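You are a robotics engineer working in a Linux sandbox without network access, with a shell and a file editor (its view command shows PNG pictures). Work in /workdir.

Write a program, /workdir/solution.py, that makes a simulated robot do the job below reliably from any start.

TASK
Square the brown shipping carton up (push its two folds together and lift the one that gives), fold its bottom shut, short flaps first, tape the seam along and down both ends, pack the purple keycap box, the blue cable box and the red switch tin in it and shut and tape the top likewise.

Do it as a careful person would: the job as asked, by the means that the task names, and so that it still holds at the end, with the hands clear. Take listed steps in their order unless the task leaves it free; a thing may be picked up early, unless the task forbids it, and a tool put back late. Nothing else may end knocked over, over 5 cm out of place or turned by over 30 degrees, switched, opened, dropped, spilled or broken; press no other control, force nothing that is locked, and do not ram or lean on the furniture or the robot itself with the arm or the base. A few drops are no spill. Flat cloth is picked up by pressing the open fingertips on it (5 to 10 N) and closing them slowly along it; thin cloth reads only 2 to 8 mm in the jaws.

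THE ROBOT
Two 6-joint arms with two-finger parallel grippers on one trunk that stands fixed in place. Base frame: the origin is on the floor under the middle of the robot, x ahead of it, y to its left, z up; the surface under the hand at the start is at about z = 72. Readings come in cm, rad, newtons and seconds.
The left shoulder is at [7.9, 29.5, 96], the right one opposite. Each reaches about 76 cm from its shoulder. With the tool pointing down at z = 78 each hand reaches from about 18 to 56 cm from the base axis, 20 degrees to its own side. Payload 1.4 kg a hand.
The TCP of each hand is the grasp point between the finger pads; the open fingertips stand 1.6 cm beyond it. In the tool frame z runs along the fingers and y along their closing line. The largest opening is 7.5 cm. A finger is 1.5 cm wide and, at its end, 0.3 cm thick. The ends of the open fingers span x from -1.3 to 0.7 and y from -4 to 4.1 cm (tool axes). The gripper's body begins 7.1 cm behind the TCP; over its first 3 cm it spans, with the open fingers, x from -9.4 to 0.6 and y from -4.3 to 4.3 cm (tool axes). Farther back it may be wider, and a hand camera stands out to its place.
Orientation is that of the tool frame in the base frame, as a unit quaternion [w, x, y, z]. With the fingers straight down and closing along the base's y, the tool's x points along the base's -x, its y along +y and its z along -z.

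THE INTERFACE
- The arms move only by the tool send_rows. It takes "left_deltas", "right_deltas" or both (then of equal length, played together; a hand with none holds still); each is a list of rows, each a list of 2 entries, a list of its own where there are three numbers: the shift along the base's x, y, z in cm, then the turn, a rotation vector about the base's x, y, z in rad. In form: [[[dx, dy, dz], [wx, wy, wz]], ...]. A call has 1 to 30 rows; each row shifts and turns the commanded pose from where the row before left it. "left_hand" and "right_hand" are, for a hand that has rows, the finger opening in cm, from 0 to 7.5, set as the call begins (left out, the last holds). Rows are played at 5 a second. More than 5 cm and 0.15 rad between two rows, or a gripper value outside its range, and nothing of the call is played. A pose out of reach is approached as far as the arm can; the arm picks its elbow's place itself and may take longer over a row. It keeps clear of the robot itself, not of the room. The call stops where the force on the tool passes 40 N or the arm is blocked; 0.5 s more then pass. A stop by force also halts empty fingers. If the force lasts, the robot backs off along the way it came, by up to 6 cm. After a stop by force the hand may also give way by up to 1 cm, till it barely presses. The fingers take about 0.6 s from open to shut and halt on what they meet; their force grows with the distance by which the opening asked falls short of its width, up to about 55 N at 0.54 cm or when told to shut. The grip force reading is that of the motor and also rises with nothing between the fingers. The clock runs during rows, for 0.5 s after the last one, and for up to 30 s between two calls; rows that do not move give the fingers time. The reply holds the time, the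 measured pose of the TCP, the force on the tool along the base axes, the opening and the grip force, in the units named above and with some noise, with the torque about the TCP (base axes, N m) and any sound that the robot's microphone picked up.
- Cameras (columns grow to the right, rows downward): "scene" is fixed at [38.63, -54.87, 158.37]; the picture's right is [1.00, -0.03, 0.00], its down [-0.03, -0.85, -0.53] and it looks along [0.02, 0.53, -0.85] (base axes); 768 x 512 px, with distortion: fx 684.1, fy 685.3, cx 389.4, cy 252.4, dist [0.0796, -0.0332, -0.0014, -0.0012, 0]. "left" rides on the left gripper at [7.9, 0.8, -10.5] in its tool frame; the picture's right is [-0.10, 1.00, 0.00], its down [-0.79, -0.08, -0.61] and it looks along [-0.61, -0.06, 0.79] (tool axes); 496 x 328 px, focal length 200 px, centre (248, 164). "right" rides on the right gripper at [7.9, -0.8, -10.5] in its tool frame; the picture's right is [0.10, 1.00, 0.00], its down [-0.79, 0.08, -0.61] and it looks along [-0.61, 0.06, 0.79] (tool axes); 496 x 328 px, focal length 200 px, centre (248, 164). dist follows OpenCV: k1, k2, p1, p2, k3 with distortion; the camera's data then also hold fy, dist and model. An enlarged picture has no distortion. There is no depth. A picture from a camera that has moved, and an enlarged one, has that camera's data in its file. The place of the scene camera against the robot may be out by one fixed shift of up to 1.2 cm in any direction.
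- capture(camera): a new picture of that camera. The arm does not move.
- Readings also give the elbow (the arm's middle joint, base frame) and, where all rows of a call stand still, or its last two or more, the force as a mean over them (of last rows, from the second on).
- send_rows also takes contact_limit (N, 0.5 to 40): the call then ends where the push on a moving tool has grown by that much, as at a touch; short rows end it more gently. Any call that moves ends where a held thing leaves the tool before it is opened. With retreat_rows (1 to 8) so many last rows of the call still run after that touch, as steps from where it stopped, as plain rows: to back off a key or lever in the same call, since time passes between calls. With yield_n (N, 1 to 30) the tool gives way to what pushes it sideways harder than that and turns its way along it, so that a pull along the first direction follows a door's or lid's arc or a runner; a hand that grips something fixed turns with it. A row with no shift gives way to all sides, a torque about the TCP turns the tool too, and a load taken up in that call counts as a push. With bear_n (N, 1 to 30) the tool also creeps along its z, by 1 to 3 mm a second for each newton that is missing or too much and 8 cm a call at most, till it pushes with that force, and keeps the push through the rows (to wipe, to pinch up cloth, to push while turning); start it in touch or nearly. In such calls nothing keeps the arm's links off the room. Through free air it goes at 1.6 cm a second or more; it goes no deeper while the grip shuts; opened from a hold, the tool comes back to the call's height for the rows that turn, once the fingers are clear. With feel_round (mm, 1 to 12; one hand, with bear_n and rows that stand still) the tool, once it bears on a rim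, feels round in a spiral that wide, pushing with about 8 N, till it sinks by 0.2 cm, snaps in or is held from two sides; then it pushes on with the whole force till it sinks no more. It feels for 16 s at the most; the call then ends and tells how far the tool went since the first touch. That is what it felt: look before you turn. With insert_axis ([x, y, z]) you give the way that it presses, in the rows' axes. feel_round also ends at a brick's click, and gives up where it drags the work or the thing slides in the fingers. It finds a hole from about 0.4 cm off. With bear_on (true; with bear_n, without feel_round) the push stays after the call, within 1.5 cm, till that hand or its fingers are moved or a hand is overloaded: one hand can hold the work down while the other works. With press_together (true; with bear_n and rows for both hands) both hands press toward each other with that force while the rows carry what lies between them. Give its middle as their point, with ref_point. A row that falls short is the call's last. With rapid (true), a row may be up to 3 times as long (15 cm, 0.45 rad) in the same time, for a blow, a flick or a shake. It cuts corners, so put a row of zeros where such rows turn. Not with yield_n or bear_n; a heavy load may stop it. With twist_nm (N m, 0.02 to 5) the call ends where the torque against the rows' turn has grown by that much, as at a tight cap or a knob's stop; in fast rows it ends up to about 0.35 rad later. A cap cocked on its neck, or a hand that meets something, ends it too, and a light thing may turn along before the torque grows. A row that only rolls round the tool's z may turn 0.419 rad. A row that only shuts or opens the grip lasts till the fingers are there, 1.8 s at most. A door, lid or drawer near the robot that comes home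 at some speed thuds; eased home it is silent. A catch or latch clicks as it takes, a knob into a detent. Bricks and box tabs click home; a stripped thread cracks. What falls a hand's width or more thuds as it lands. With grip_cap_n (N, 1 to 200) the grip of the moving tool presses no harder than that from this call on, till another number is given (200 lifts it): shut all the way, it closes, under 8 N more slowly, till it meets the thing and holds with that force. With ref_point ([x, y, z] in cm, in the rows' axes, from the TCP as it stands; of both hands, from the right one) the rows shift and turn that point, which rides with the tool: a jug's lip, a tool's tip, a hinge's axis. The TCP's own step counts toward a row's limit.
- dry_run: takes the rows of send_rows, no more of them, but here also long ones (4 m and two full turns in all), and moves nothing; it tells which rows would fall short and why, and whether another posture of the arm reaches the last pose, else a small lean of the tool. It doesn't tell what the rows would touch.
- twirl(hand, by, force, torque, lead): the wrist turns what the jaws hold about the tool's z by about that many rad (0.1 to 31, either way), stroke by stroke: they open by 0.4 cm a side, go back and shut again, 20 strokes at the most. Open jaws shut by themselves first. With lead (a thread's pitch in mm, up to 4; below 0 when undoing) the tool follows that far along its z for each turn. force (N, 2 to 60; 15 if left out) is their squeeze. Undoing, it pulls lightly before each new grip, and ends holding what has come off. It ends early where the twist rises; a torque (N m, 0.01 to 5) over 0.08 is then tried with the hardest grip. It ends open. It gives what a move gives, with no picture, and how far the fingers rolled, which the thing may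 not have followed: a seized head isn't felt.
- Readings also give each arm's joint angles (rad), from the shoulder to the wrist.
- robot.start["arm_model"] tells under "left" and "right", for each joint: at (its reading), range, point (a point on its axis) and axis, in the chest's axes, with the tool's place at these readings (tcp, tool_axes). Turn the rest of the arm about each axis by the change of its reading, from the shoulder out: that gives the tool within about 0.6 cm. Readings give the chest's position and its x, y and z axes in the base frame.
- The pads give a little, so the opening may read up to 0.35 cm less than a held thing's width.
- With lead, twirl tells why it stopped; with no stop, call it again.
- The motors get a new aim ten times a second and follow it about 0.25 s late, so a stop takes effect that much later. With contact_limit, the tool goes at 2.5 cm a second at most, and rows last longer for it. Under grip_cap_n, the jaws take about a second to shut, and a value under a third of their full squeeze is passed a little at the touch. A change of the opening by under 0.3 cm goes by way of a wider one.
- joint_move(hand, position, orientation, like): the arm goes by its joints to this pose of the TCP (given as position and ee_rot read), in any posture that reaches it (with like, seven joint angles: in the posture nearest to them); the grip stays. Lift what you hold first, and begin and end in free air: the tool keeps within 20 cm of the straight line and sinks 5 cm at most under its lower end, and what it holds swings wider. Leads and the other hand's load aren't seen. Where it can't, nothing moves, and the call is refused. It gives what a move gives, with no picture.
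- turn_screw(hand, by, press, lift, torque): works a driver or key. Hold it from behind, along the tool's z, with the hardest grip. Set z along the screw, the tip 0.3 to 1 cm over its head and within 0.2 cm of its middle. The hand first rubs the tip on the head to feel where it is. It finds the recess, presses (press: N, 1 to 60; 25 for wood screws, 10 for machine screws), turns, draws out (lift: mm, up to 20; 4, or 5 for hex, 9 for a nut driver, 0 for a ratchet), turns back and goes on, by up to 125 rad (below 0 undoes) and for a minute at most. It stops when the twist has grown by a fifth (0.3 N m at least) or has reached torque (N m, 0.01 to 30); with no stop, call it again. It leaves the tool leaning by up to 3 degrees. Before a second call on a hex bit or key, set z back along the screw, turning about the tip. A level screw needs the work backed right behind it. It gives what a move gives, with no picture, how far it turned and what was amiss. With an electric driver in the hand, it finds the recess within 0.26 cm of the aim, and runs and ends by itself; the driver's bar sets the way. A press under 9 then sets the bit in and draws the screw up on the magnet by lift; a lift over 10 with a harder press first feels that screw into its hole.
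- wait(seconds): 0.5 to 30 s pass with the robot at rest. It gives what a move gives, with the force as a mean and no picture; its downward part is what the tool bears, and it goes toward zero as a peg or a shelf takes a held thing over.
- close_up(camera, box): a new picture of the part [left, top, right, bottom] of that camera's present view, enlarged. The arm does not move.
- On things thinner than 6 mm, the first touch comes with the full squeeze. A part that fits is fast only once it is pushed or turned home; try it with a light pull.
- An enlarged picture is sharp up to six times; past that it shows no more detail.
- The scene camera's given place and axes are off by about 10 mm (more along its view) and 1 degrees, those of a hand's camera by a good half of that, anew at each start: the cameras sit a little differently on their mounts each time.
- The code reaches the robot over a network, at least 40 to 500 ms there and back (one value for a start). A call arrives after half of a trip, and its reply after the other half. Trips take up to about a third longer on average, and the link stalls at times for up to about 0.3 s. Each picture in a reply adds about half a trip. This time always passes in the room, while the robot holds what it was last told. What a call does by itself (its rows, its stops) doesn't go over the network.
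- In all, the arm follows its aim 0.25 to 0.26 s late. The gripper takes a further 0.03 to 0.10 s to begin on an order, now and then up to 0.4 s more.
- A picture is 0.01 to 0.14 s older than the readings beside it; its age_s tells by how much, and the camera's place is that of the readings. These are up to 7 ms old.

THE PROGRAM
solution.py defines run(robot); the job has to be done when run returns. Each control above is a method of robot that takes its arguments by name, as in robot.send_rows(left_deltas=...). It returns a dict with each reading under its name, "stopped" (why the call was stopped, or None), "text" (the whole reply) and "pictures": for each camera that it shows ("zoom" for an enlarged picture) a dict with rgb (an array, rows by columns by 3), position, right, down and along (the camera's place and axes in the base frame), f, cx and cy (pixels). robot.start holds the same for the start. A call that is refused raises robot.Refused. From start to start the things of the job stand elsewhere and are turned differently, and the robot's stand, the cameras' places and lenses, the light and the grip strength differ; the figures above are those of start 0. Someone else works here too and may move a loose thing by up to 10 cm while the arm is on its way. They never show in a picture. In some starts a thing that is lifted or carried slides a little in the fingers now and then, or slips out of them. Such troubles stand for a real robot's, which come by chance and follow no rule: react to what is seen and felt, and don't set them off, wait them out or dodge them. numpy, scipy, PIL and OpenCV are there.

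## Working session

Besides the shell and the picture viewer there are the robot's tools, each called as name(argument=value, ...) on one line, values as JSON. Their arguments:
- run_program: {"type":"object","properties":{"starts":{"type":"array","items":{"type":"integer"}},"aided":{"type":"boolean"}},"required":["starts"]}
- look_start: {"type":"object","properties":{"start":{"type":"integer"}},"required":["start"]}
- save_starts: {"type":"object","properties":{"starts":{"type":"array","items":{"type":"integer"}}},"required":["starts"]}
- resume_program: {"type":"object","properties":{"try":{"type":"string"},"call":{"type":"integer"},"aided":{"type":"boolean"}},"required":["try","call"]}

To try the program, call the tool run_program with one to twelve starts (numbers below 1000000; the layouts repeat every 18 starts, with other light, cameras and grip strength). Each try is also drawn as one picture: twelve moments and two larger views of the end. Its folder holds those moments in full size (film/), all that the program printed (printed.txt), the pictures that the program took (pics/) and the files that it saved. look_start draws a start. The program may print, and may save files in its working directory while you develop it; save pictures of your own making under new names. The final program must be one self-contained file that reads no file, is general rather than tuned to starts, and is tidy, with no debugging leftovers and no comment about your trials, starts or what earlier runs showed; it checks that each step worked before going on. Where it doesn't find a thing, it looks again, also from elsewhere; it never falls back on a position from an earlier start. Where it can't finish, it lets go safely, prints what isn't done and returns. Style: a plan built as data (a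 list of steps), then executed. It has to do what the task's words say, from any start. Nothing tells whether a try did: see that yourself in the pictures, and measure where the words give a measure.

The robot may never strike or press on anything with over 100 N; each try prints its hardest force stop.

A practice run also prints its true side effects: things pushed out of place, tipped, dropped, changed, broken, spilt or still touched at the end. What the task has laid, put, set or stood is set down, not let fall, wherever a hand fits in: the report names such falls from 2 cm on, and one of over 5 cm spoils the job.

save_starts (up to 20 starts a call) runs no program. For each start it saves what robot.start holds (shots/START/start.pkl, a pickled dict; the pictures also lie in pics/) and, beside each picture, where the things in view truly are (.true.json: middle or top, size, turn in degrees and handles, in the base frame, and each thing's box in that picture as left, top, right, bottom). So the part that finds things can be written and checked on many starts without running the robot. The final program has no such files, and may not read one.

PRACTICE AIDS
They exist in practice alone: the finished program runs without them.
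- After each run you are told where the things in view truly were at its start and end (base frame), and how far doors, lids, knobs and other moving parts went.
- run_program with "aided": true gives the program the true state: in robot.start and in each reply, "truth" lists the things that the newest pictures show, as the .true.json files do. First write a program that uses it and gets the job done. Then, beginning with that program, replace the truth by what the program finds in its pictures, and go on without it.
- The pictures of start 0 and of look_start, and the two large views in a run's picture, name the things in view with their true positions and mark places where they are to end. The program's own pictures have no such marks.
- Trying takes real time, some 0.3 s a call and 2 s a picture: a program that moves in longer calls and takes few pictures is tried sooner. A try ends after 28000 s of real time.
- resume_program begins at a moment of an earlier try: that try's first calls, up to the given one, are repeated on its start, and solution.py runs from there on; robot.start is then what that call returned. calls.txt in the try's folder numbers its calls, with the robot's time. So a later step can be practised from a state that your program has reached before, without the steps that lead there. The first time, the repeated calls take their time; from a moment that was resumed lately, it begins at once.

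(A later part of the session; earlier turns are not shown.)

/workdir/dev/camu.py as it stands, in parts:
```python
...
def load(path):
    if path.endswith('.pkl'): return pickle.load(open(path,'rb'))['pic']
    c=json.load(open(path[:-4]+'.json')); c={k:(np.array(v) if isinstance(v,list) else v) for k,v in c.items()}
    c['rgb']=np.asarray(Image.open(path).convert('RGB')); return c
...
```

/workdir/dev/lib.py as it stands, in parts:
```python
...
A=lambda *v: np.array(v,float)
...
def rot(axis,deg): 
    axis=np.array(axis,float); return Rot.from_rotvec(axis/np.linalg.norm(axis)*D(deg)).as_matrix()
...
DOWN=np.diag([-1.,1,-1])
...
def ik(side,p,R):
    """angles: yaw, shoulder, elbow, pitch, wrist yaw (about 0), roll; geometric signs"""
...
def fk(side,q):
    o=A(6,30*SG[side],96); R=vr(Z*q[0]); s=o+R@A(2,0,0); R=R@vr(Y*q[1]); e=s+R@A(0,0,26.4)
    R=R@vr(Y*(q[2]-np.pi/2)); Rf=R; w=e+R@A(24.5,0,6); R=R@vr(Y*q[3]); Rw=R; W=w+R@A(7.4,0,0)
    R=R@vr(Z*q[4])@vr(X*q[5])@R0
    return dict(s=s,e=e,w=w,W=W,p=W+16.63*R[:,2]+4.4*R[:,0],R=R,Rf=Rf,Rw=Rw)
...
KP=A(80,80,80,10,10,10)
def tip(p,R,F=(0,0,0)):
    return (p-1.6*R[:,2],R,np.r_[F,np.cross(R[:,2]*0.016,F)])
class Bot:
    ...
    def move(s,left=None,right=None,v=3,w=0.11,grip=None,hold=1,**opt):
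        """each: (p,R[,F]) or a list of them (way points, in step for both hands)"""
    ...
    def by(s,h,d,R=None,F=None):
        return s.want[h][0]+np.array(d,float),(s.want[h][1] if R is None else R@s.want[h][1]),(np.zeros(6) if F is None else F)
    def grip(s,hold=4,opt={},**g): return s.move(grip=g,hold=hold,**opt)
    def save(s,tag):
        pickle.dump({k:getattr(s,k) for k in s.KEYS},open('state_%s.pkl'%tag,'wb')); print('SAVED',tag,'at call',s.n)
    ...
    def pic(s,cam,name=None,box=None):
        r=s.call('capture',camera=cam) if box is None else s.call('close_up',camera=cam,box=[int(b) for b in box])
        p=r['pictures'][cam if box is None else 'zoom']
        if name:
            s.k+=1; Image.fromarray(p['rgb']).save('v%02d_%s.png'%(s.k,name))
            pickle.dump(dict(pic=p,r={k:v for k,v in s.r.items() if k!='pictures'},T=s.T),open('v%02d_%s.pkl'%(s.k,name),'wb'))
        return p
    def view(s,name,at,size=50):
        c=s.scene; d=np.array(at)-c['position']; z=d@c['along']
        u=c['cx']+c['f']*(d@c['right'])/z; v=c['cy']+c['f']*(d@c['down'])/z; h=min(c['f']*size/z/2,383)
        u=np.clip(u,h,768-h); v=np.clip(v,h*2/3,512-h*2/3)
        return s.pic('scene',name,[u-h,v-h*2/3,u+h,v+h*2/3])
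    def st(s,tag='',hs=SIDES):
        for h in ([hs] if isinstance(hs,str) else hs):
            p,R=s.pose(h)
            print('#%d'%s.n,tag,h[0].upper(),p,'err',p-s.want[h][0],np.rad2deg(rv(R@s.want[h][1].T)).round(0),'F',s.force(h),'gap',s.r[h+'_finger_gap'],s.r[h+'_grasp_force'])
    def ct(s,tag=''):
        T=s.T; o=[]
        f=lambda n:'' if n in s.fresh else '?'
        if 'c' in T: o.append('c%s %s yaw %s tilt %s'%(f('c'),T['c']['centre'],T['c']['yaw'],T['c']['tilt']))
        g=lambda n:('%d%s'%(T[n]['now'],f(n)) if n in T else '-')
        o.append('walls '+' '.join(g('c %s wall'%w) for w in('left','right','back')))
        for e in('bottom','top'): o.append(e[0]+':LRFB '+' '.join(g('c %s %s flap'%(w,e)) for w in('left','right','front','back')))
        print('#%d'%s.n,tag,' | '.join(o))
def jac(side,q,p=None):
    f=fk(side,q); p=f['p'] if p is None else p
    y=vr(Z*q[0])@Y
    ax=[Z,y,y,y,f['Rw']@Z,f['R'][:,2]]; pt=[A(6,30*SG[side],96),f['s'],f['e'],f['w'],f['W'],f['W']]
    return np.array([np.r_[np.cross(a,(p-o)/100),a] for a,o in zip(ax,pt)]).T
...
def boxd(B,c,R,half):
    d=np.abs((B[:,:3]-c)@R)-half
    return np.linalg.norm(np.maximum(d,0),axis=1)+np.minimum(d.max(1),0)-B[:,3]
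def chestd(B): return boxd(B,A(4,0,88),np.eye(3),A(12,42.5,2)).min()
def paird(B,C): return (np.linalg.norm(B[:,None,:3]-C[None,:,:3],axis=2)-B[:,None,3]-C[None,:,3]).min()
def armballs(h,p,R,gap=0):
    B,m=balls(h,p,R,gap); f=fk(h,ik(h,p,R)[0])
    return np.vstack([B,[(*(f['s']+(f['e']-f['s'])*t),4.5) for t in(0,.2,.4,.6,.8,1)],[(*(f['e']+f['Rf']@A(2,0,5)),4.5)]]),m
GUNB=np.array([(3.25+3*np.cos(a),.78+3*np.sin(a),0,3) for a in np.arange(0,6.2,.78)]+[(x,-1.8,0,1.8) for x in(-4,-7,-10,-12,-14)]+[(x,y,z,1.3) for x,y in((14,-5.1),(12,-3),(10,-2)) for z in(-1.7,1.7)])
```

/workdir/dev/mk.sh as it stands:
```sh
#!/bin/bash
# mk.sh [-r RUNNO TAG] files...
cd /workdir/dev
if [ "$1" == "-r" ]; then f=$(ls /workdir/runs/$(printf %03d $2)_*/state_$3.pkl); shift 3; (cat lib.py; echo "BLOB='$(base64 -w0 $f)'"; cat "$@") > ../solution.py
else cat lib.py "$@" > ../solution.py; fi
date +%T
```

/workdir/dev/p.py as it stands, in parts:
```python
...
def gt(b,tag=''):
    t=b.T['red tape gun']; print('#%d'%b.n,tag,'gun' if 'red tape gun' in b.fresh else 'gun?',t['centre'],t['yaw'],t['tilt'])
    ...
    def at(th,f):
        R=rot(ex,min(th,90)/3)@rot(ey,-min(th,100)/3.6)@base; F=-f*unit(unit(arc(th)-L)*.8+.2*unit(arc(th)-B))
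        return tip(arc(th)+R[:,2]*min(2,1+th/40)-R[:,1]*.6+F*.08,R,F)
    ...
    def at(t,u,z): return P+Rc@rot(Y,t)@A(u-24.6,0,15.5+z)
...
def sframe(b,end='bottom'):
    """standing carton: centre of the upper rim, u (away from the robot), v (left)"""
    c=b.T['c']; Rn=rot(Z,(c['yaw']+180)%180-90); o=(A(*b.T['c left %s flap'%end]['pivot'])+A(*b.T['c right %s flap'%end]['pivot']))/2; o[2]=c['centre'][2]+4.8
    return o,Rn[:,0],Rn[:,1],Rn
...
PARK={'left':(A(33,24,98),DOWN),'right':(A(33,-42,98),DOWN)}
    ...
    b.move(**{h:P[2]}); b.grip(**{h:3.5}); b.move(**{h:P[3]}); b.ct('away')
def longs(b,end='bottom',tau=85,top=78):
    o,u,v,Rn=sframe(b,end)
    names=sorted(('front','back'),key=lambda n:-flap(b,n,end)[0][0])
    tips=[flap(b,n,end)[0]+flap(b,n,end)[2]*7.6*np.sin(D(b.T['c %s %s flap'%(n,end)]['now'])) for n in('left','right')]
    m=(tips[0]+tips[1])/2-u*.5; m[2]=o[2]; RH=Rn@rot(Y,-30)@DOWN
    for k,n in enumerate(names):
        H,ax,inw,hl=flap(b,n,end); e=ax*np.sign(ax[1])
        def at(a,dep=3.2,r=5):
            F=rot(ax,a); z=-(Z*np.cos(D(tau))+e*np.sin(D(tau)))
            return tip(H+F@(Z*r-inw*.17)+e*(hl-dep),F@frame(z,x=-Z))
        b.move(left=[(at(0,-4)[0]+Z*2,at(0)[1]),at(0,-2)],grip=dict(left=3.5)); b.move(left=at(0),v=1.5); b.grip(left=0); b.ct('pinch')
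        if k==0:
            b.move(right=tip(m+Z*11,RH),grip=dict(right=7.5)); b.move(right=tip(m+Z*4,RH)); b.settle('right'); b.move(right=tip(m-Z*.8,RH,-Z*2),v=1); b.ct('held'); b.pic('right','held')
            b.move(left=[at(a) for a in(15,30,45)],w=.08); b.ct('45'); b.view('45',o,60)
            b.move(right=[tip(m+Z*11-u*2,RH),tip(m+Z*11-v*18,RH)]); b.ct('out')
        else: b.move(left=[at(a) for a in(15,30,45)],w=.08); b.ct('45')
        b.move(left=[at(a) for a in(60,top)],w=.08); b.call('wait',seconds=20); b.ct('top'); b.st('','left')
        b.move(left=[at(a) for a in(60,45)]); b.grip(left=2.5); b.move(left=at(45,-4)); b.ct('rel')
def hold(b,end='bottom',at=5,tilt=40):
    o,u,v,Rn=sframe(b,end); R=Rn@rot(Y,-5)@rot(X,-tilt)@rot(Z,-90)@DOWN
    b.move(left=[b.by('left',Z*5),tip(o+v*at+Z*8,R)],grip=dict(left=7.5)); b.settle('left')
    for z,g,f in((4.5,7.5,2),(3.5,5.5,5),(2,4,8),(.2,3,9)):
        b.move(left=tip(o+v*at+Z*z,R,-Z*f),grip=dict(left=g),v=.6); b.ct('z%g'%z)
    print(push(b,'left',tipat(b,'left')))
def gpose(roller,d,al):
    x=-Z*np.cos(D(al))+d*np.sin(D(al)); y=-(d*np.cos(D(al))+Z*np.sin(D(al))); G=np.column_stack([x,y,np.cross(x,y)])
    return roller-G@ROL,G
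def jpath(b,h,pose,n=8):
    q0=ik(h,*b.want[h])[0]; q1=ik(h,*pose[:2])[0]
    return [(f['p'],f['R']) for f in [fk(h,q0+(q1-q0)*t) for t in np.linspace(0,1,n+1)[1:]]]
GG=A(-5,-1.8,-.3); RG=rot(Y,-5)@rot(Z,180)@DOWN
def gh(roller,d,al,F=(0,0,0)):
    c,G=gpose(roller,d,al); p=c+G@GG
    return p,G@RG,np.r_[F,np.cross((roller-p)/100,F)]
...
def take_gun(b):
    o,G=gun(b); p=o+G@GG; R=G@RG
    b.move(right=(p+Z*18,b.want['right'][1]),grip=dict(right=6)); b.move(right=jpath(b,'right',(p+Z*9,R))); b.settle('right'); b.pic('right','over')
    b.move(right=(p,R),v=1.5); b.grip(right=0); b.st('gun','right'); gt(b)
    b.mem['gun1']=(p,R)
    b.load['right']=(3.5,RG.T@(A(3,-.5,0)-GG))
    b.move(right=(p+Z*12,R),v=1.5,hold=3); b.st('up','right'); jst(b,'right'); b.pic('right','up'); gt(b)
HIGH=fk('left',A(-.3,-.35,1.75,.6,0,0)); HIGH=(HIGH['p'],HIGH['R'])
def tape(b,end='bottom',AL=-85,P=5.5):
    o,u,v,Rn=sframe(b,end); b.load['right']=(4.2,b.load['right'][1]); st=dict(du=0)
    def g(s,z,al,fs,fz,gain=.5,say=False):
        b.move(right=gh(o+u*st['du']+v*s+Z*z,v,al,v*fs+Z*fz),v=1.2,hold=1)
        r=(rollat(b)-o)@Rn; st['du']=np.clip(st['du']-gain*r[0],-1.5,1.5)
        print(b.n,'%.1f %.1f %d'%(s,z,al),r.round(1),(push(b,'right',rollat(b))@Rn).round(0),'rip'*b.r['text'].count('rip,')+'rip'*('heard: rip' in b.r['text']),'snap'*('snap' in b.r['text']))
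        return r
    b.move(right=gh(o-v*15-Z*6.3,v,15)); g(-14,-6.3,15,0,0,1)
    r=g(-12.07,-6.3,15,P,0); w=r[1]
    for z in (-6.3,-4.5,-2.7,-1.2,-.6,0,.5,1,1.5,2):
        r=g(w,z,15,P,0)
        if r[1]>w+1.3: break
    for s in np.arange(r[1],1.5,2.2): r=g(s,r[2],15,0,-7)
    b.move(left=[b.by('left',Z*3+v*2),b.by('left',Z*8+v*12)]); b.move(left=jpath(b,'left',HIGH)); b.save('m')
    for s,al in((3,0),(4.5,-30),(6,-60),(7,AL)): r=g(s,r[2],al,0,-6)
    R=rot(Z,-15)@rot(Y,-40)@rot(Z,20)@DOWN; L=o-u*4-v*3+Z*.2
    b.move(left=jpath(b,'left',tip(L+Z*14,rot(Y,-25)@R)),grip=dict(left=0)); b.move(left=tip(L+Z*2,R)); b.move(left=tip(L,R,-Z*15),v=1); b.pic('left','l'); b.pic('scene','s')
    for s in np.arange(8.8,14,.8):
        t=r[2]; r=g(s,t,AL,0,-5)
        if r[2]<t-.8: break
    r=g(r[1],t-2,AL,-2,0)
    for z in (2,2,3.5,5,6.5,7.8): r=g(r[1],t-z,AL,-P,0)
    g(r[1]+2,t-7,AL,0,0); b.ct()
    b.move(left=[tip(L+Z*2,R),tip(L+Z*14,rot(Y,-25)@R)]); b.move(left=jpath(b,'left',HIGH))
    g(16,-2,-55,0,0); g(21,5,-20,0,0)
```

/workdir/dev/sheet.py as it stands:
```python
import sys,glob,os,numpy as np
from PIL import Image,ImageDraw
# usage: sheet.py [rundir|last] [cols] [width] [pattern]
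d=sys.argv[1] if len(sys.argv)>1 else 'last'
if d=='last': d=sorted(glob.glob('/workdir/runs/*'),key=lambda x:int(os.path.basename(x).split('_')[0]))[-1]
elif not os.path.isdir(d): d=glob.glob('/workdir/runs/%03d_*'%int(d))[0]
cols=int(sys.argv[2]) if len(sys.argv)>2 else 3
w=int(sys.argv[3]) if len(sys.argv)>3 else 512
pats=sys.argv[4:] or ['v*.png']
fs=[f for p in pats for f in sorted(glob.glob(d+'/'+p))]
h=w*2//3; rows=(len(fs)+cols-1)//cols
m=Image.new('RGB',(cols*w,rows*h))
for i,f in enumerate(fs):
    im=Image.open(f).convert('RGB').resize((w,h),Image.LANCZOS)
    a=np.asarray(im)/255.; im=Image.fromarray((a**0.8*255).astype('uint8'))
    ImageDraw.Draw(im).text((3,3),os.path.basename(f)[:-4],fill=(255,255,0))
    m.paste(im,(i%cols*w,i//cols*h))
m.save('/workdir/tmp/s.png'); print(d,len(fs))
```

resume_program(try="runs/033_start2", call=126, aided=true)

```text
start 2: the program crashed; ended at 363 s after 28 calls; force stops 0; side effects: order tape gun is still touched; picture: runs/039_start2/film.png
truly, at the start (base frame, cm): brown shipping carton middle [45.0, -8.3, 73.1], turned -93.0 degrees; purple keycap box middle [39.6, 21.6, 74.4], turned -46.0 degrees; brown shipping carton inside top [40.8, -8.1, 80.7], turned -93.0 degrees; blue cable box middle [66.3, 14.8, 74.7], turned -93.0 degrees; red switch tin middle [58.4, 8.2, 75.0], turned -68.0 degrees; folded purple t-shirt middle [39.5, 59.9, 75.1], turned -89.0 degrees; folded purple t-shirt middle [39.2, 60.2, 73.0], turned -91.0 degrees; brown shipping carton front bottom flap middle [36.4, -7.8, 73.1], turned to 0.0 degrees (shut 90.0, open 0.0); brown shipping carton left bottom flap middle [36.9, -4.9, 73.7], turned to 0.0 degrees (shut 90.0, open 0.0); brown shipping carton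 back bottom flap middle [35.6, -22.8, 74.0], turned to 0.0 degrees (shut 90.0, open 0.0); brown shipping carton left wall middle [45.1, -5.2, 73.7], turned to 2.0 degrees (shut 90.0, open 0.0); brown shipping carton back wall middle [44.3, -23.2, 74.0], turned to 178.0 degrees (shut 90.0, open 0.0); packing board middle [47.6, -15.9, 72.4], turned -93.0 degrees; brown shipping carton left top flap middle [53.4, -5.6, 73.7], turned to 0.0 degrees (shut 90.0, open 0.0); brown shipping carton front top flap middle [53.6, -8.7, 73.1], turned to 0.0 degrees (shut 90.0, open 0.0); brown shipping carton back top flap middle [52.9, -23.6, 74.0], turned to 0.0 degrees (shut 90.0, open 0.0)
truly, at the end (base frame, cm): brown shipping carton middle [38.9, -11.0, 85.3], turned -87.0 degrees; purple keycap box middle [39.6, 21.6, 74.4], turned -46.0 degrees; brown shipping carton inside top [46.6, -10.5, 89.5], turned -87.0 degrees; blue cable box middle [66.3, 14.7, 74.7], turned -93.0 degrees; red switch tin middle [59.0, 9.2, 75.0], turned -65.0 degrees; brown shipping carton front bottom flap middle [42.7, -10.8, 90.1], turned to 90.3 degrees (shut 90.0, open 0.0); red tape gun middle [45.8, 10.0, 97.2], turned -86.0 degrees; brown shipping carton back bottom flap middle [50.4, -10.3, 90.1], turned to 90.3 degrees (shut 90.0, open 0.0); brown shipping carton left bottom flap middle [46.2, -3.7, 89.7], turned to 90.0 degrees (shut 90.0, open 0.0); brown shipping carton right wall middle [47.2, -21.2, 85.3], turned to 90.1 degrees (shut 90.0, open 0.0); brown shipping carton back wall middle [54.3, -10.0, 85.3], turned to 89.9 degrees (shut 90.0, open 0.0); brown shipping carton left wall middle [46.0, 0.2, 85.3], turned to 90.1 degrees (shut 90.0, open 0.0); brown shipping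 carton front top flap middle [39.0, -11.0, 76.7], turned to 0.7 degrees (shut 90.0, open 0.0); brown shipping carton left top flap middle [46.0, 0.1, 77.0], turned to 1.1 degrees (shut 90.0, open 0.0); packing board middle [47.6, -15.9, 72.4], turned -93.0 degrees
truly, parts that move: brown shipping carton front bottom flap turns from 90 (shut) to 0 (open) degrees: 0 at the start, 0 to 90.3 on the way, 90.3 at the end; brown shipping carton left bottom flap turns from 90 (shut) to 0 (open) degrees: 0 at the start, 0 to 90 on the way, 90 at the end; brown shipping carton back bottom flap turns from 90 (shut) to 0 (open) degrees: 0 at the start, 0 to 90.3 on the way, 90.3 at the end; brown shipping carton left wall turns from 90 (shut) to 0 (open) degrees: 2 at the start, 2 to 90.1 on the way, 90.1 at the end; brown shipping carton back wall turns from 90 (shut) to 0 (open) degrees: 178 at the start, 89.9 to 178 on the way, 89.9 at the end; brown shipping carton left top flap turns from 90 (shut) to 0 (open) degrees: 0 at the start, 0 to 1.1 on the way, 1.1 at the end; brown shipping carton front top flap turns from 90 (shut) to 0 (open) degrees: 0 at the start, -1 to 0.7 on the way, 0.7 at the end; brown shipping carton back top flap turns from 90 (shut) to 0 (open) degrees: 0 at the start, 0 to 0 on the way, 0 at the end
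.8  -6. ] [-0.  5. -0.]  
132 -11.8 -6.3 15 [  0.  -11.8  -6. ] [-0.  6. -0.]  
133 -11.8 -4.5 15 [ -0.1 -11.8  -4.4] [-2.  5.  1.] rip 
134 -11.8 -2.7 15 [ -0.1 -11.7  -2.6] [-2.  5.  1.] rip 
135 -11.8 -1.2 15 [ -0.1 -11.7  -1.3] [-2.  5.  2.] rip 
136 -11.8 -0.6 15 [ -0.2 -11.7  -0.8] [-2.  5.  2.]  
137 -11.8 0.0 15 [ -0.1 -11.7  -0.3] [-2.  5.  2.]  
138 -11.8 0.5 15 [ -0.1 -11.7   0.1] [-2.  5.  2.]  
139 -11.8 1.0 15 [-0.5 -8.   2.5] [-4. -0.  3.] rip 
140 -8.0 2.5 15 [-1.2 -6.4  1.5] [-2. -3. -3.]  
141 -5.8 1.5 15 [ 0.7 -5.   1.4] [ 0. -0. -7.] rip 
142 -3.6 1.4 15 [ 0.7 -3.2  1.5] [-2. -1. -5.] rip 
143 -1.4 1.5 15 [ 0.3 -1.3  1.5] [-2. -1. -5.] rip 
144 0.8 1.5 15 [0.2 0.8 1.5] [ 1.  1. -8.] rip 
SAVED m at call 146
147 3.0 1.5 0 [0.4 3.2 1.6] [-2. -0. -6.] rip 
148 4.5 1.6 -30 [-0.1  4.8  1.6] [-1. -0. -6.] rip 
149 6.0 1.6 -60 [-0.4  5.6  1.5] [-0.  1. -5.] rip 
150 7.0 1.5 -85 [-0.2  6.7  1.5] [-0.  1. -5.]  
  [153] left hand out of reach, approached as far as the arm can: row 1 (row 1: the arm would meet the other arm; short by 2.0 cm and 0.035 rad)
#153 STOP L [ 42.02 -13.29  93.28] err [0.14 0.32 1.75] [ 1. -0.  1.] F [-0.9  0.1  0.8] gap 0.0 42.8
#153 STOP R [45.15 14.87 96.62] err [-0.04 -0.18  0.08] [ 0. -0. -1.] F [-2.2 -5.8  1.9] gap 2.18 56.2
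#153  c [38.9, -11.0, 85.3] yaw -87.0 tilt 90 | walls 90 90 89 | b:LRFB 90 90? 90 90 | t:LRFB 1 0? 0 3?
Traceback (most recent call last):
  File "solution.py", line 387, in run
    b=Bot(robot); b.pic('scene'); b.bias['right']*=0; tape(b); o,u,v,Rn=sframe(b)
                                                      ~~~~^^^
  File "solution.py", line 377, in tape
    b.move(left=jpath(b,'left',tip(L+Z*14,rot(Y,-25)@R)),grip=dict(left=0)); b.move(left=tip(L+Z*2,R)); b.move(left=tip(L,R,-Z*15),v=1); b.pic('left','l'); b.pic('scene','s')
                                                                                                        ~~~~~~^^^^^^^^^^^^^^^^^^^^^^^^^
  File "solution.py", line 127, in move
    return s.play(paths,grip,**opt)
           ~~~~~~^^^^^^^^^^^^^^^^^^
  File "solution.py", line 105, in play
    s.st('STOP'); s.ct(); s.pic('scene','stop'); raise RuntimeError('stop')
                                                 ^^^^^^^^^^^^^^^^^^^^^^^^^^
RuntimeError: stop
```

```bash
cd /workdir/dev; python3 sheet.py last 3 560
```

```text
/workdir/runs/039_start2 1
```

View /workdir/tmp/s.png

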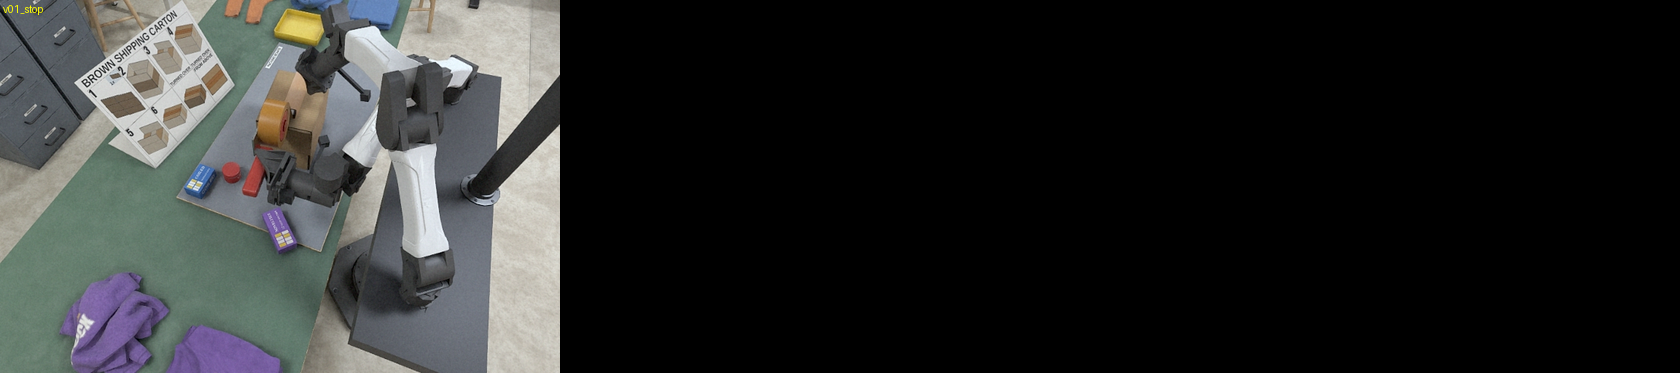

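```bash
cd /workdir/dev; cat > t2.py <<'E'
exec(open('lib.py').read()); exec(open('p.py').read())
def cmdpose(h,p,R,W):
    q=ik(h,p,R)[0]; f=fk(h,q+jac(h,q).T@W/KP); return f['p'],f['R']
o=A(46.6,-10.5,90.1); d=rot(Z,93)@X; u=np.cross(d,Z)
p,R,W=gh(o+d*7+Z*1.5,d,-85,-Z*6); c=RG.T@(A(3,-.5,0)-GG); W=W+np.r_[Z*4.2,np.cross(R@c/100,Z*4.2)]
RL=rot(Z,-15)@rot(Y,-40)@rot(Z,20)@DOWN; L=o-u*4-d*3+Z*.2
for nm,pr in(('true',(p,R)),('cmd',cmdpose('right',p,R,W))):
  B,_=armballs('right',*pr,2.2)
  for z,f in((2,0),(1.67,2.5),(0,15)):
    C,_=armballs('left',*cmdpose('left',*tip(L+Z*z,RL,-Z*f)))
    Dm=np.linalg.norm(B[:,None,:3]-C[None,:,:3],axis=2)-B[:,None,3]-C[None,:,3]
    k=np.argsort(Dm.ravel())[:3]; print(nm,z,f,[(int(i//len(C)),int(i%len(C)),Dm.ravel()[i].round(1)) for i in k])
print(len(B)); print(np.c_[np.arange(64,len(B)),B[64:],C[64:]])
E
python3 t2.py; grep -n "153" ../runs/039_start2/calls.txt | cut -c1-300
```

```text
true 2 0 [(83, 74, np.float64(3.2)), (76, 74, np.float64(3.4)), (76, 75, np.float64(4.1))]
true 1.67 2.5 [(83, 74, np.float64(2.8)), (76, 74, np.float64(2.9)), (76, 75, np.float64(3.4))]
true 0 15 [(76, 75, np.float64(0.8)), (75, 75, np.float64(1.2)), (83, 75, np.float64(1.5))]
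cmd 2 0 [(83, 74, np.float64(3.3)), (76, 74, np.float64(3.5)), (76, 75, np.float64(4.1))]
cmd 1.67 2.5 [(83, 74, np.float64(2.8)), (76, 74, np.float64(3.0)), (76, 75, np.float64(3.5))]
cmd 0 15 [(76, 75, np.float64(0.8)), (75, 75, np.float64(1.3)), (83, 75, np.float64(1.5))]
84
[[ 64.    34.73  20.05  97.37   2.9   36.62  -8.88  94.6    2.9 ]
 [ 65.    31.73  20.15  97.33   2.9   35.38  -8.98  97.33   2.9 ]
 [ 66.    33.09  15.71  96.37   0.7   31.9   -8.85  94.1    0.7 ]
 [ 67.    33.    12.78  95.72   0.7   29.17  -8.8   92.86   0.7 ]
 [ 68.    32.91   9.86  95.07   0.7   26.44  -8.74  91.62   0.7 ]
 [ 69.    33.03   7.02  94.45   2.    23.89  -8.68  90.23   2.  ]
 [ 70.    29.1   20.14  97.28   3.8   34.2   -9.08  99.68   3.8 ]
 [ 71.    28.6   19.06 103.75   4.    37.77 -14.02 102.13   4.  ]
 [ 72.    26.    13.42  97.06   4.5   33.21  -7.71 106.88   4.5 ]
 [ 73.    24.41   9.97 100.31   3.5   30.63  -4.13 109.24   3.5 ]
 [ 74.    22.82   6.52 103.56   3.5   28.05  -0.56 111.6    3.5 ]
 [ 75.    21.23   3.07 106.81   3.5   25.47   3.02 113.96   3.5 ]
 [ 76.    19.64  -0.38 110.06   3.5   22.89   6.59 116.32   3.5 ]
 [ 77.     6.84 -28.18  96.     4.5    7.17  28.38  96.     4.5 ]
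 [ 78.     8.79 -23.95  98.49   4.5    9.52  25.12  99.43   4.5 ]
 [ 79.    10.73 -19.72 100.97   4.5   11.87  21.87 102.86   4.5 ]
 [ 80.    12.68 -15.49 103.46   4.5   14.22  18.61 106.29   4.5 ]
 [ 81.    14.63 -11.26 105.94   4.5   16.56  15.36 109.72   4.5 ]
 [ 82.    16.58  -7.03 108.43   4.5   18.91  12.11 113.15   4.5 ]
 [ 83.    18.58  -2.69 110.93   4.5   21.33   8.76 116.62   4.5 ]]
153:153 362.5 s send_rows
```

View /workdir/runs/039_start2/film.png

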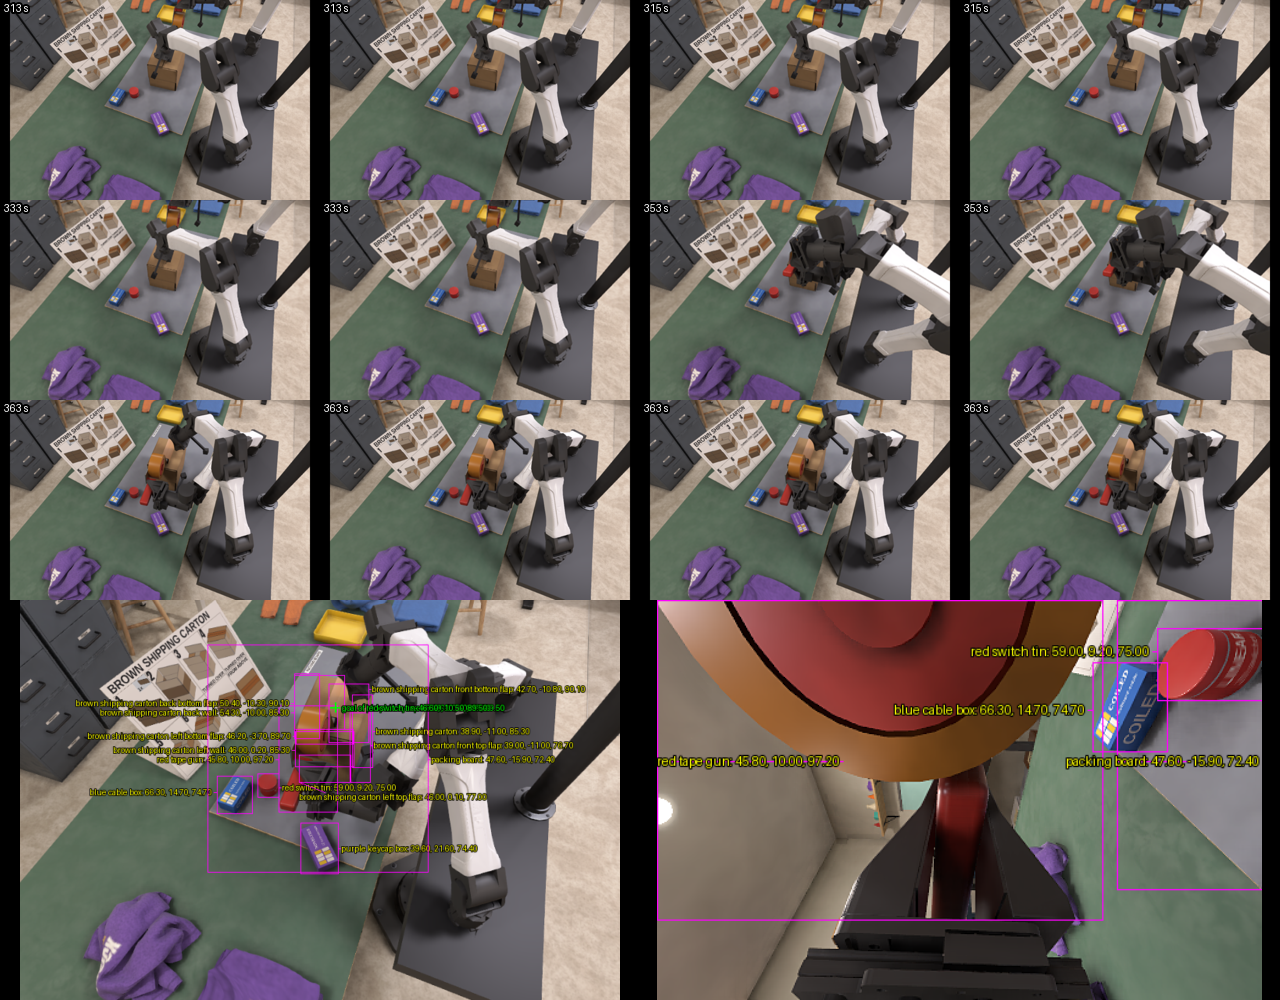

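```bash
cd /workdir/dev
cat > t.py <<'E'
exec(open('lib.py').read()); exec(open('p.py').read())
import sys
from scipy.optimize import differential_evolution as de
def cmdpose(h,p,R,W):
    q=ik(h,p,R)[0]; f=fk(h,q+jac(h,q).T@W/KP); return f['p'],f['R']
def ev1(x,rim):
    global RG
    xc,yc,hd,be,du,s,tl,az,ro=x; al=-52
    RG=rot(Y,-be)@rot(Z,180)@DOWN
    d=rot(Z,hd)@X; u=np.cross(d,Z); o=A(xc,yc,rim)
    R=rot(Z,az)@rot(Y,-tl)@rot(Z,ro)@DOWN; t=tip(o+u*du+d*s+Z*.2,R,-Z*12); L,ml=armballs('left',*t[:2])
    Rn=np.column_stack([u,d,Z]); lc=min(boxd(L[24:],o-Z*9,Rn,A(7.9,10.9,9)).min(),(L[:,2]-L[:,3]).min()-75)
    L=np.vstack([L,armballs('left',*cmdpose('left',*t))[0][52:]])
    C=[];G_=[];mm=9;ch=9
    for s,z,a in((3,1.4,0),(7,1.4,al),(12.5,0,al),(12.5,-6.5,al)):
        p,R,_=gh(o+d*s+Z*z,d,a); B,m=armballs('right',p,R,2.2); mm=min(mm,m); ch=min(ch,chestd(B[:-7])); c,G=gpose(o+d*s+Z*z,d,a)
        C+=[B[32:]]; G_+=[np.c_[GUNB[:,:3]@G.T+c,GUNB[:,3]]]
    m0=min(ik('right',*gh(o-d*14+Z*z,d,10)[:2])[1] for z in(-6,1))
    return (paird(L,np.vstack(C))-3,paird(L[24:84],np.vstack(G_))*1.5,ml*25,mm*25,m0*25,ch*1.5,lc*4)
def ev(x): return -min(min(ev1(x,r)) for r in RIMS)
if __name__=='__main__':
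  RIMS=[float(sys.argv[1])]
  for xr,yr in(((40,52),(-20,0)),((40,45),(-20,0))):
    r=de(ev,[xr,yr,(125,175),(0,30),(4.5,5.5),(-8,3),(20,75),(-130,-30),(-100,100)],popsize=5,maxiter=60,seed=1,polish=False)
    print(RIMS,r.x.round(0),np.round(ev1(r.x,RIMS[0]),1),flush=True)
E
(timeout 550 python3 t.py 82.7 > /tmp/a.txt & timeout 550 python3 t.py 90.1 > /tmp/b.txt; wait); cat /tmp/a.txt /tmp/b.txt
```

```text
[82.7] [ 48. -19. 134.  25.   5.   3.  72. -91.  18.] [ 5.3  6.4 14.6 10.8  6.   5.3  5.9]
[82.7] [ 45. -20. 126.  18.   5.   3.  69. -87.  49.] [ 3.9  4.8 16.9 11.7 13.8  3.8  4.3]
[90.1] [ 49.  -9. 146.   6.   5.   2.  70. -95.  80.] [10.1  9.9  9.8  9.8 10.2  9.9 10.4]
[90.1] [ 45. -16. 133.   2.   5.   2.  74. -99.  70.] [ 8.4  8.9  9.6  8.5 12.1  8.3  8.4]
```

```bash
cd /workdir/dev; python3 - <<'E'
import json,glob
for s in range(18):
    T={}
    for f in glob.glob(f'/workdir/shots/{s}/pics/*.true.json'):
        j=json.load(open(f)); 
        for t in (j if isinstance(j,list) else j.get('things',j)): T.setdefault(t['name'],t)
    b=T['packing board']['centre']
    print(s,b[:2],[(n[:14],t['centre'][:2],t.get('yaw')) for n,t in T.items() if 'carton' not in n and 'board' not in n and 'centre' in t])
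E
python3 - <<'E'
from PIL import Image
m=Image.new('RGB',(6*320,3*213))
for s in range(18): m.paste(Image.open(f'/workdir/shots/{s}/pics/000_scene.png').resize((320,213),Image.LANCZOS),(s%6*320,s//6*213))
m.save('/workdir/tmp/s.png')
E
```

```text
0 [36.2, -11.7] [('purple keycap ', [26.4, 23.6], -135.0), ('blue cable box', [37.0, 18.3], -94.0), ('red switch tin', [52.0, 24.0], 99.0), ('red tape gun', [34.7, -40.5], 5.0), ('folded purple ', [29.5, 59.9], -89.0)]
1 [37.0, -15.3] [('purple keycap ', [34.6, 15.6], 166.0), ('blue cable box', [49.7, 6.5], -175.0), ('red switch tin', [48.9, 23.9], 150.0)]
2 [47.6, -15.9] [('purple keycap ', [39.6, 21.6], -46.0), ('blue cable box', [66.3, 14.8], -93.0), ('red switch tin', [58.4, 8.2], -68.0), ('folded purple ', [39.5, 59.9], -89.0)]
3 [48.0, -25.4] [('purple keycap ', [36.8, 5.3], 102.0), ('blue cable box', [47.7, -1.8], -39.0), ('red switch tin', [61.6, 2.9], 13.0)]
4 [41.3, -18.6] [('purple keycap ', [48.4, 21.3], 127.0), ('blue cable box', [42.9, 7.6], -68.0), ('red switch tin', [54.6, 3.0], 14.0), ('folded purple ', [34.5, 54.9], -89.0)]
5 [52.1, -24.6] [('purple keycap ', [38.4, 8.3], 178.0), ('blue cable box', [51.5, 3.7], 100.0), ('red switch tin', [59.0, 12.2], -10.0)]
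6 [37.4, -22.9] [('purple keycap ', [24.6, 6.9], 166.0), ('blue cable box', [32.8, 17.0], -94.0), ('red switch tin', [48.1, 10.8], 36.0), ('red tape gun', [34.9, -51.6], 3.0)]
7 [40.8, -27.3] [('purple keycap ', [39.7, 6.3], 39.0), ('blue cable box', [58.0, 3.8], 92.0), ('red switch tin', [27.9, -3.7], 162.0)]
8 [37.0, -28.2] [('purple keycap ', [26.3, -2.0], -55.0), ('blue cable box', [34.3, 11.5], -18.0), ('red switch tin', [48.0, -3.7], 14.0)]
9 [38.2, -16.3] [('purple keycap ', [27.7, 22.7], 172.0), ('blue cable box', [57.6, 15.2], -169.0), ('red switch tin', [47.6, 9.6], 110.0), ('folded purple ', [29.5, 59.9], -89.0)]
10 [47.3, -13.9] [('purple keycap ', [36.7, 18.2], 145.0), ('blue cable box', [50.1, 26.3], 38.0), ('red switch tin', [54.0, 14.3], -171.0)]
11 [48.0, -19.9] [('purple keycap ', [43.1, 14.8], -11.0), ('blue cable box', [54.8, 18.5], -67.0), ('red switch tin', [33.4, 6.0], 11.0), ('red tape gun', [45.6, -48.7], 3.0), ('folded purple ', [39.5, 54.9], -89.0)]
12 [42.9, -9.9] [('purple keycap ', [42.1, 16.5], 171.0), ('blue cable box', [46.9, 29.9], -113.0), ('red switch tin', [60.3, 24.0], -89.0)]
13 [41.8, -21.0] [('purple keycap ', [40.3, 8.5], 102.0), ('blue cable box', [58.6, 2.8], -100.0), ('red switch tin', [29.1, 11.1], 50.0), ('folded purple ', [34.5, 54.9], -89.0)]
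14 [37.9, -24.3] [('purple keycap ', [35.2, 11.8], 154.0), ('blue cable box', [49.5, 12.6], 4.0), ('red switch tin', [54.0, -3.8], 119.0), ('folded purple ', [29.5, 49.9], -89.0), ('purple t-shirt', [58.1, 45.1], None)]
15 [37.0, -5.0] [('purple keycap ', [24.3, 26.3], -11.0), ('blue cable box', [23.3, 9.6], -172.0), ('red switch tin', [43.3, 25.2], -83.0)]
16 [37.1, -21.9] [('purple keycap ', [26.7, 13.3], -118.0), ('blue cable box', [37.8, 13.1], 113.0), ('red switch tin', [53.6, 13.6], 8.0), ('folded purple ', [29.5, 54.9], -89.0), ('red tape gun', [35.7, -50.7], 6.0)]
17 [37.0, -13.3] [('purple keycap ', [36.7, 23.8], -54.0), ('blue cable box', [44.5, 11.5], -34.0), ('red switch tin', [51.9, 21.0], -50.0)]
```

View /workdir/tmp/s.png

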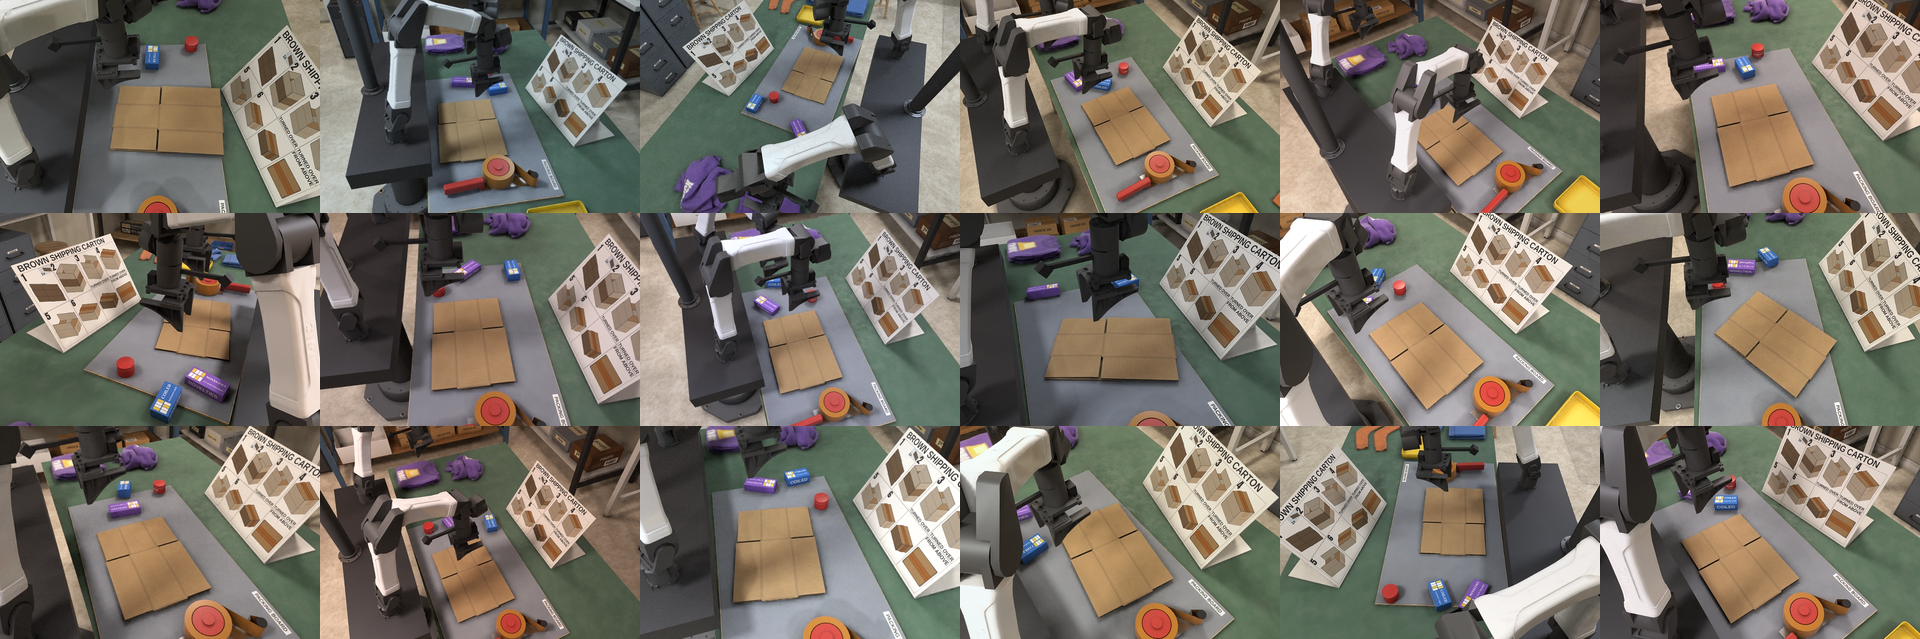

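```bash
cd /workdir/dev; python3 - <<'E'
s=open('p.py').read()
s=s.replace("""        b.move(left=[at(a) for a in(60,45)]); b.grip(left=2.5); b.move(left=at(45,-4)); b.ct('rel')
""","""        b.move(left=[at(a) for a in(60,43)]); out=at(43,-4)
        if k:
            def mv(x,t):
                Q=rot(Z,(TAPE[2]-np.rad2deg(np.arctan2(v[1],v[0])))*t); return o+(A(*TAPE[:2],o[2])-o)*t+Q@(x[0]-o),Q@x[1]
            b.move(right=PARK['right']); b.move(left=[mv(at(43),t) for t in(.25,.5,.75,1)],v=1.2,w=.07); out=mv(out,1)
        b.grip(left=2.5); b.move(left=out); b.ct('rel')
""").replace("def longs(","TAPE=(47,-16,135)\ndef longs(").replace("RG=rot(Y,-5)","RG=rot(Y,-20)")
a=s.index("    b.move(left=[b.by('left',Z*3+v*2),b.by('left',Z*8+v*12)])"); e=s.index("    for s in np.arange(8.8")
s=s[:a]+"""    R=rot(Z,-90)@rot(Y,-70)@rot(Z,40)@DOWN; L=o+u*5.3+v*2+Z*.2
    b.move(left=[b.by('left',Z*3+v*2),b.by('left',Z*6+v*2+u*12)]); b.move(left=jpath(b,'left',tip(L+Z*4+u*5,R)),grip=dict(left=0)); b.move(left=tip(L+Z*2,R)); b.move(left=tip(L+Z*.3,R,-Z*12),v=1); b.st('','left'); b.pic('left','l'); b.pic('scene','s'); b.save('m')
    for s,al in((3,0),(5,-25),(7,AL)): r=g(s,r[2],al,0,-6)
"""+s[e:]
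s=s.replace("AL=-85","AL=-52").replace("""    b.move(left=[tip(L+Z*2,R),tip(L+Z*14,rot(Y,-25)@R)]); b.move(left=jpath(b,'left',HIGH))
    g(16,-2,-55,0,0); g(21,5,-20,0,0)""","""    b.pic('scene','e'); g(15,0,-45,0,0); g(14,7,-20,0,0)
    b.move(left=[tip(L+Z*3,R),tip(L+Z*8+Y*15,R)])""")
s=s.replace("b.move(right=gh(o-v*15-Z*6.3,v,15)); g(-14,-6.3,15,0,0,1)","b.move(right=jpath(b,'right',gh(o-v*15-u*14+Z*3,v,15))); b.move(right=[gh(o-v*15+Z*3,v,15),gh(o-v*15-Z*6.3,v,15)]); g(-14,-6.3,15,0,0,1); b.pic('scene'); gt(b); print(gpose(o-v*14-Z*6.3,v,15)[0])")
s=s.replace("for s in np.arange(r[1],1.5,2.2): r=g(s,r[2],15,0,-7)","r[2]=min(r[2],z+.6)\n    for s in np.arange(r[1],1.5,2.2): r=g(s,r[2],15,0,-7)")
s+='''def put_gun(b):
    p,R=b.mem['gun1']; b.move(right=jpath(b,'right',(p+Z*22,R))); b.move(right=(p+Z*3,R)); b.move(right=(p,R),v=1); b.load['right']=None; b.move(right=(p,R)); b.grip(right=6); b.move(right=(p+Z*12,R)); b.move(right=jpath(b,'right',PARK['right']))
'''
open('p.py','w').write(s)
E
cat > e13.py <<'E'
def run(robot):
    b=Bot(robot); b.pic('scene')
    longs(b); b.pic('scene'); b.save('a'); hold(b,at=6.5); take_gun(b); b.save('b'); tape(b); o,u,v,Rn=sframe(b)
    b.move(right=gh(o-v*12-u*14+Z*6,v,15)); put_gun(b); b.move(left=jpath(b,'left',(A(20,56,98),rot(Z,60)@DOWN))); b.view('f',o,45); gt(b); b.save('c')
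E
./mk.sh -r 29 d p.py e13.py
```

```text
02:37:00
```

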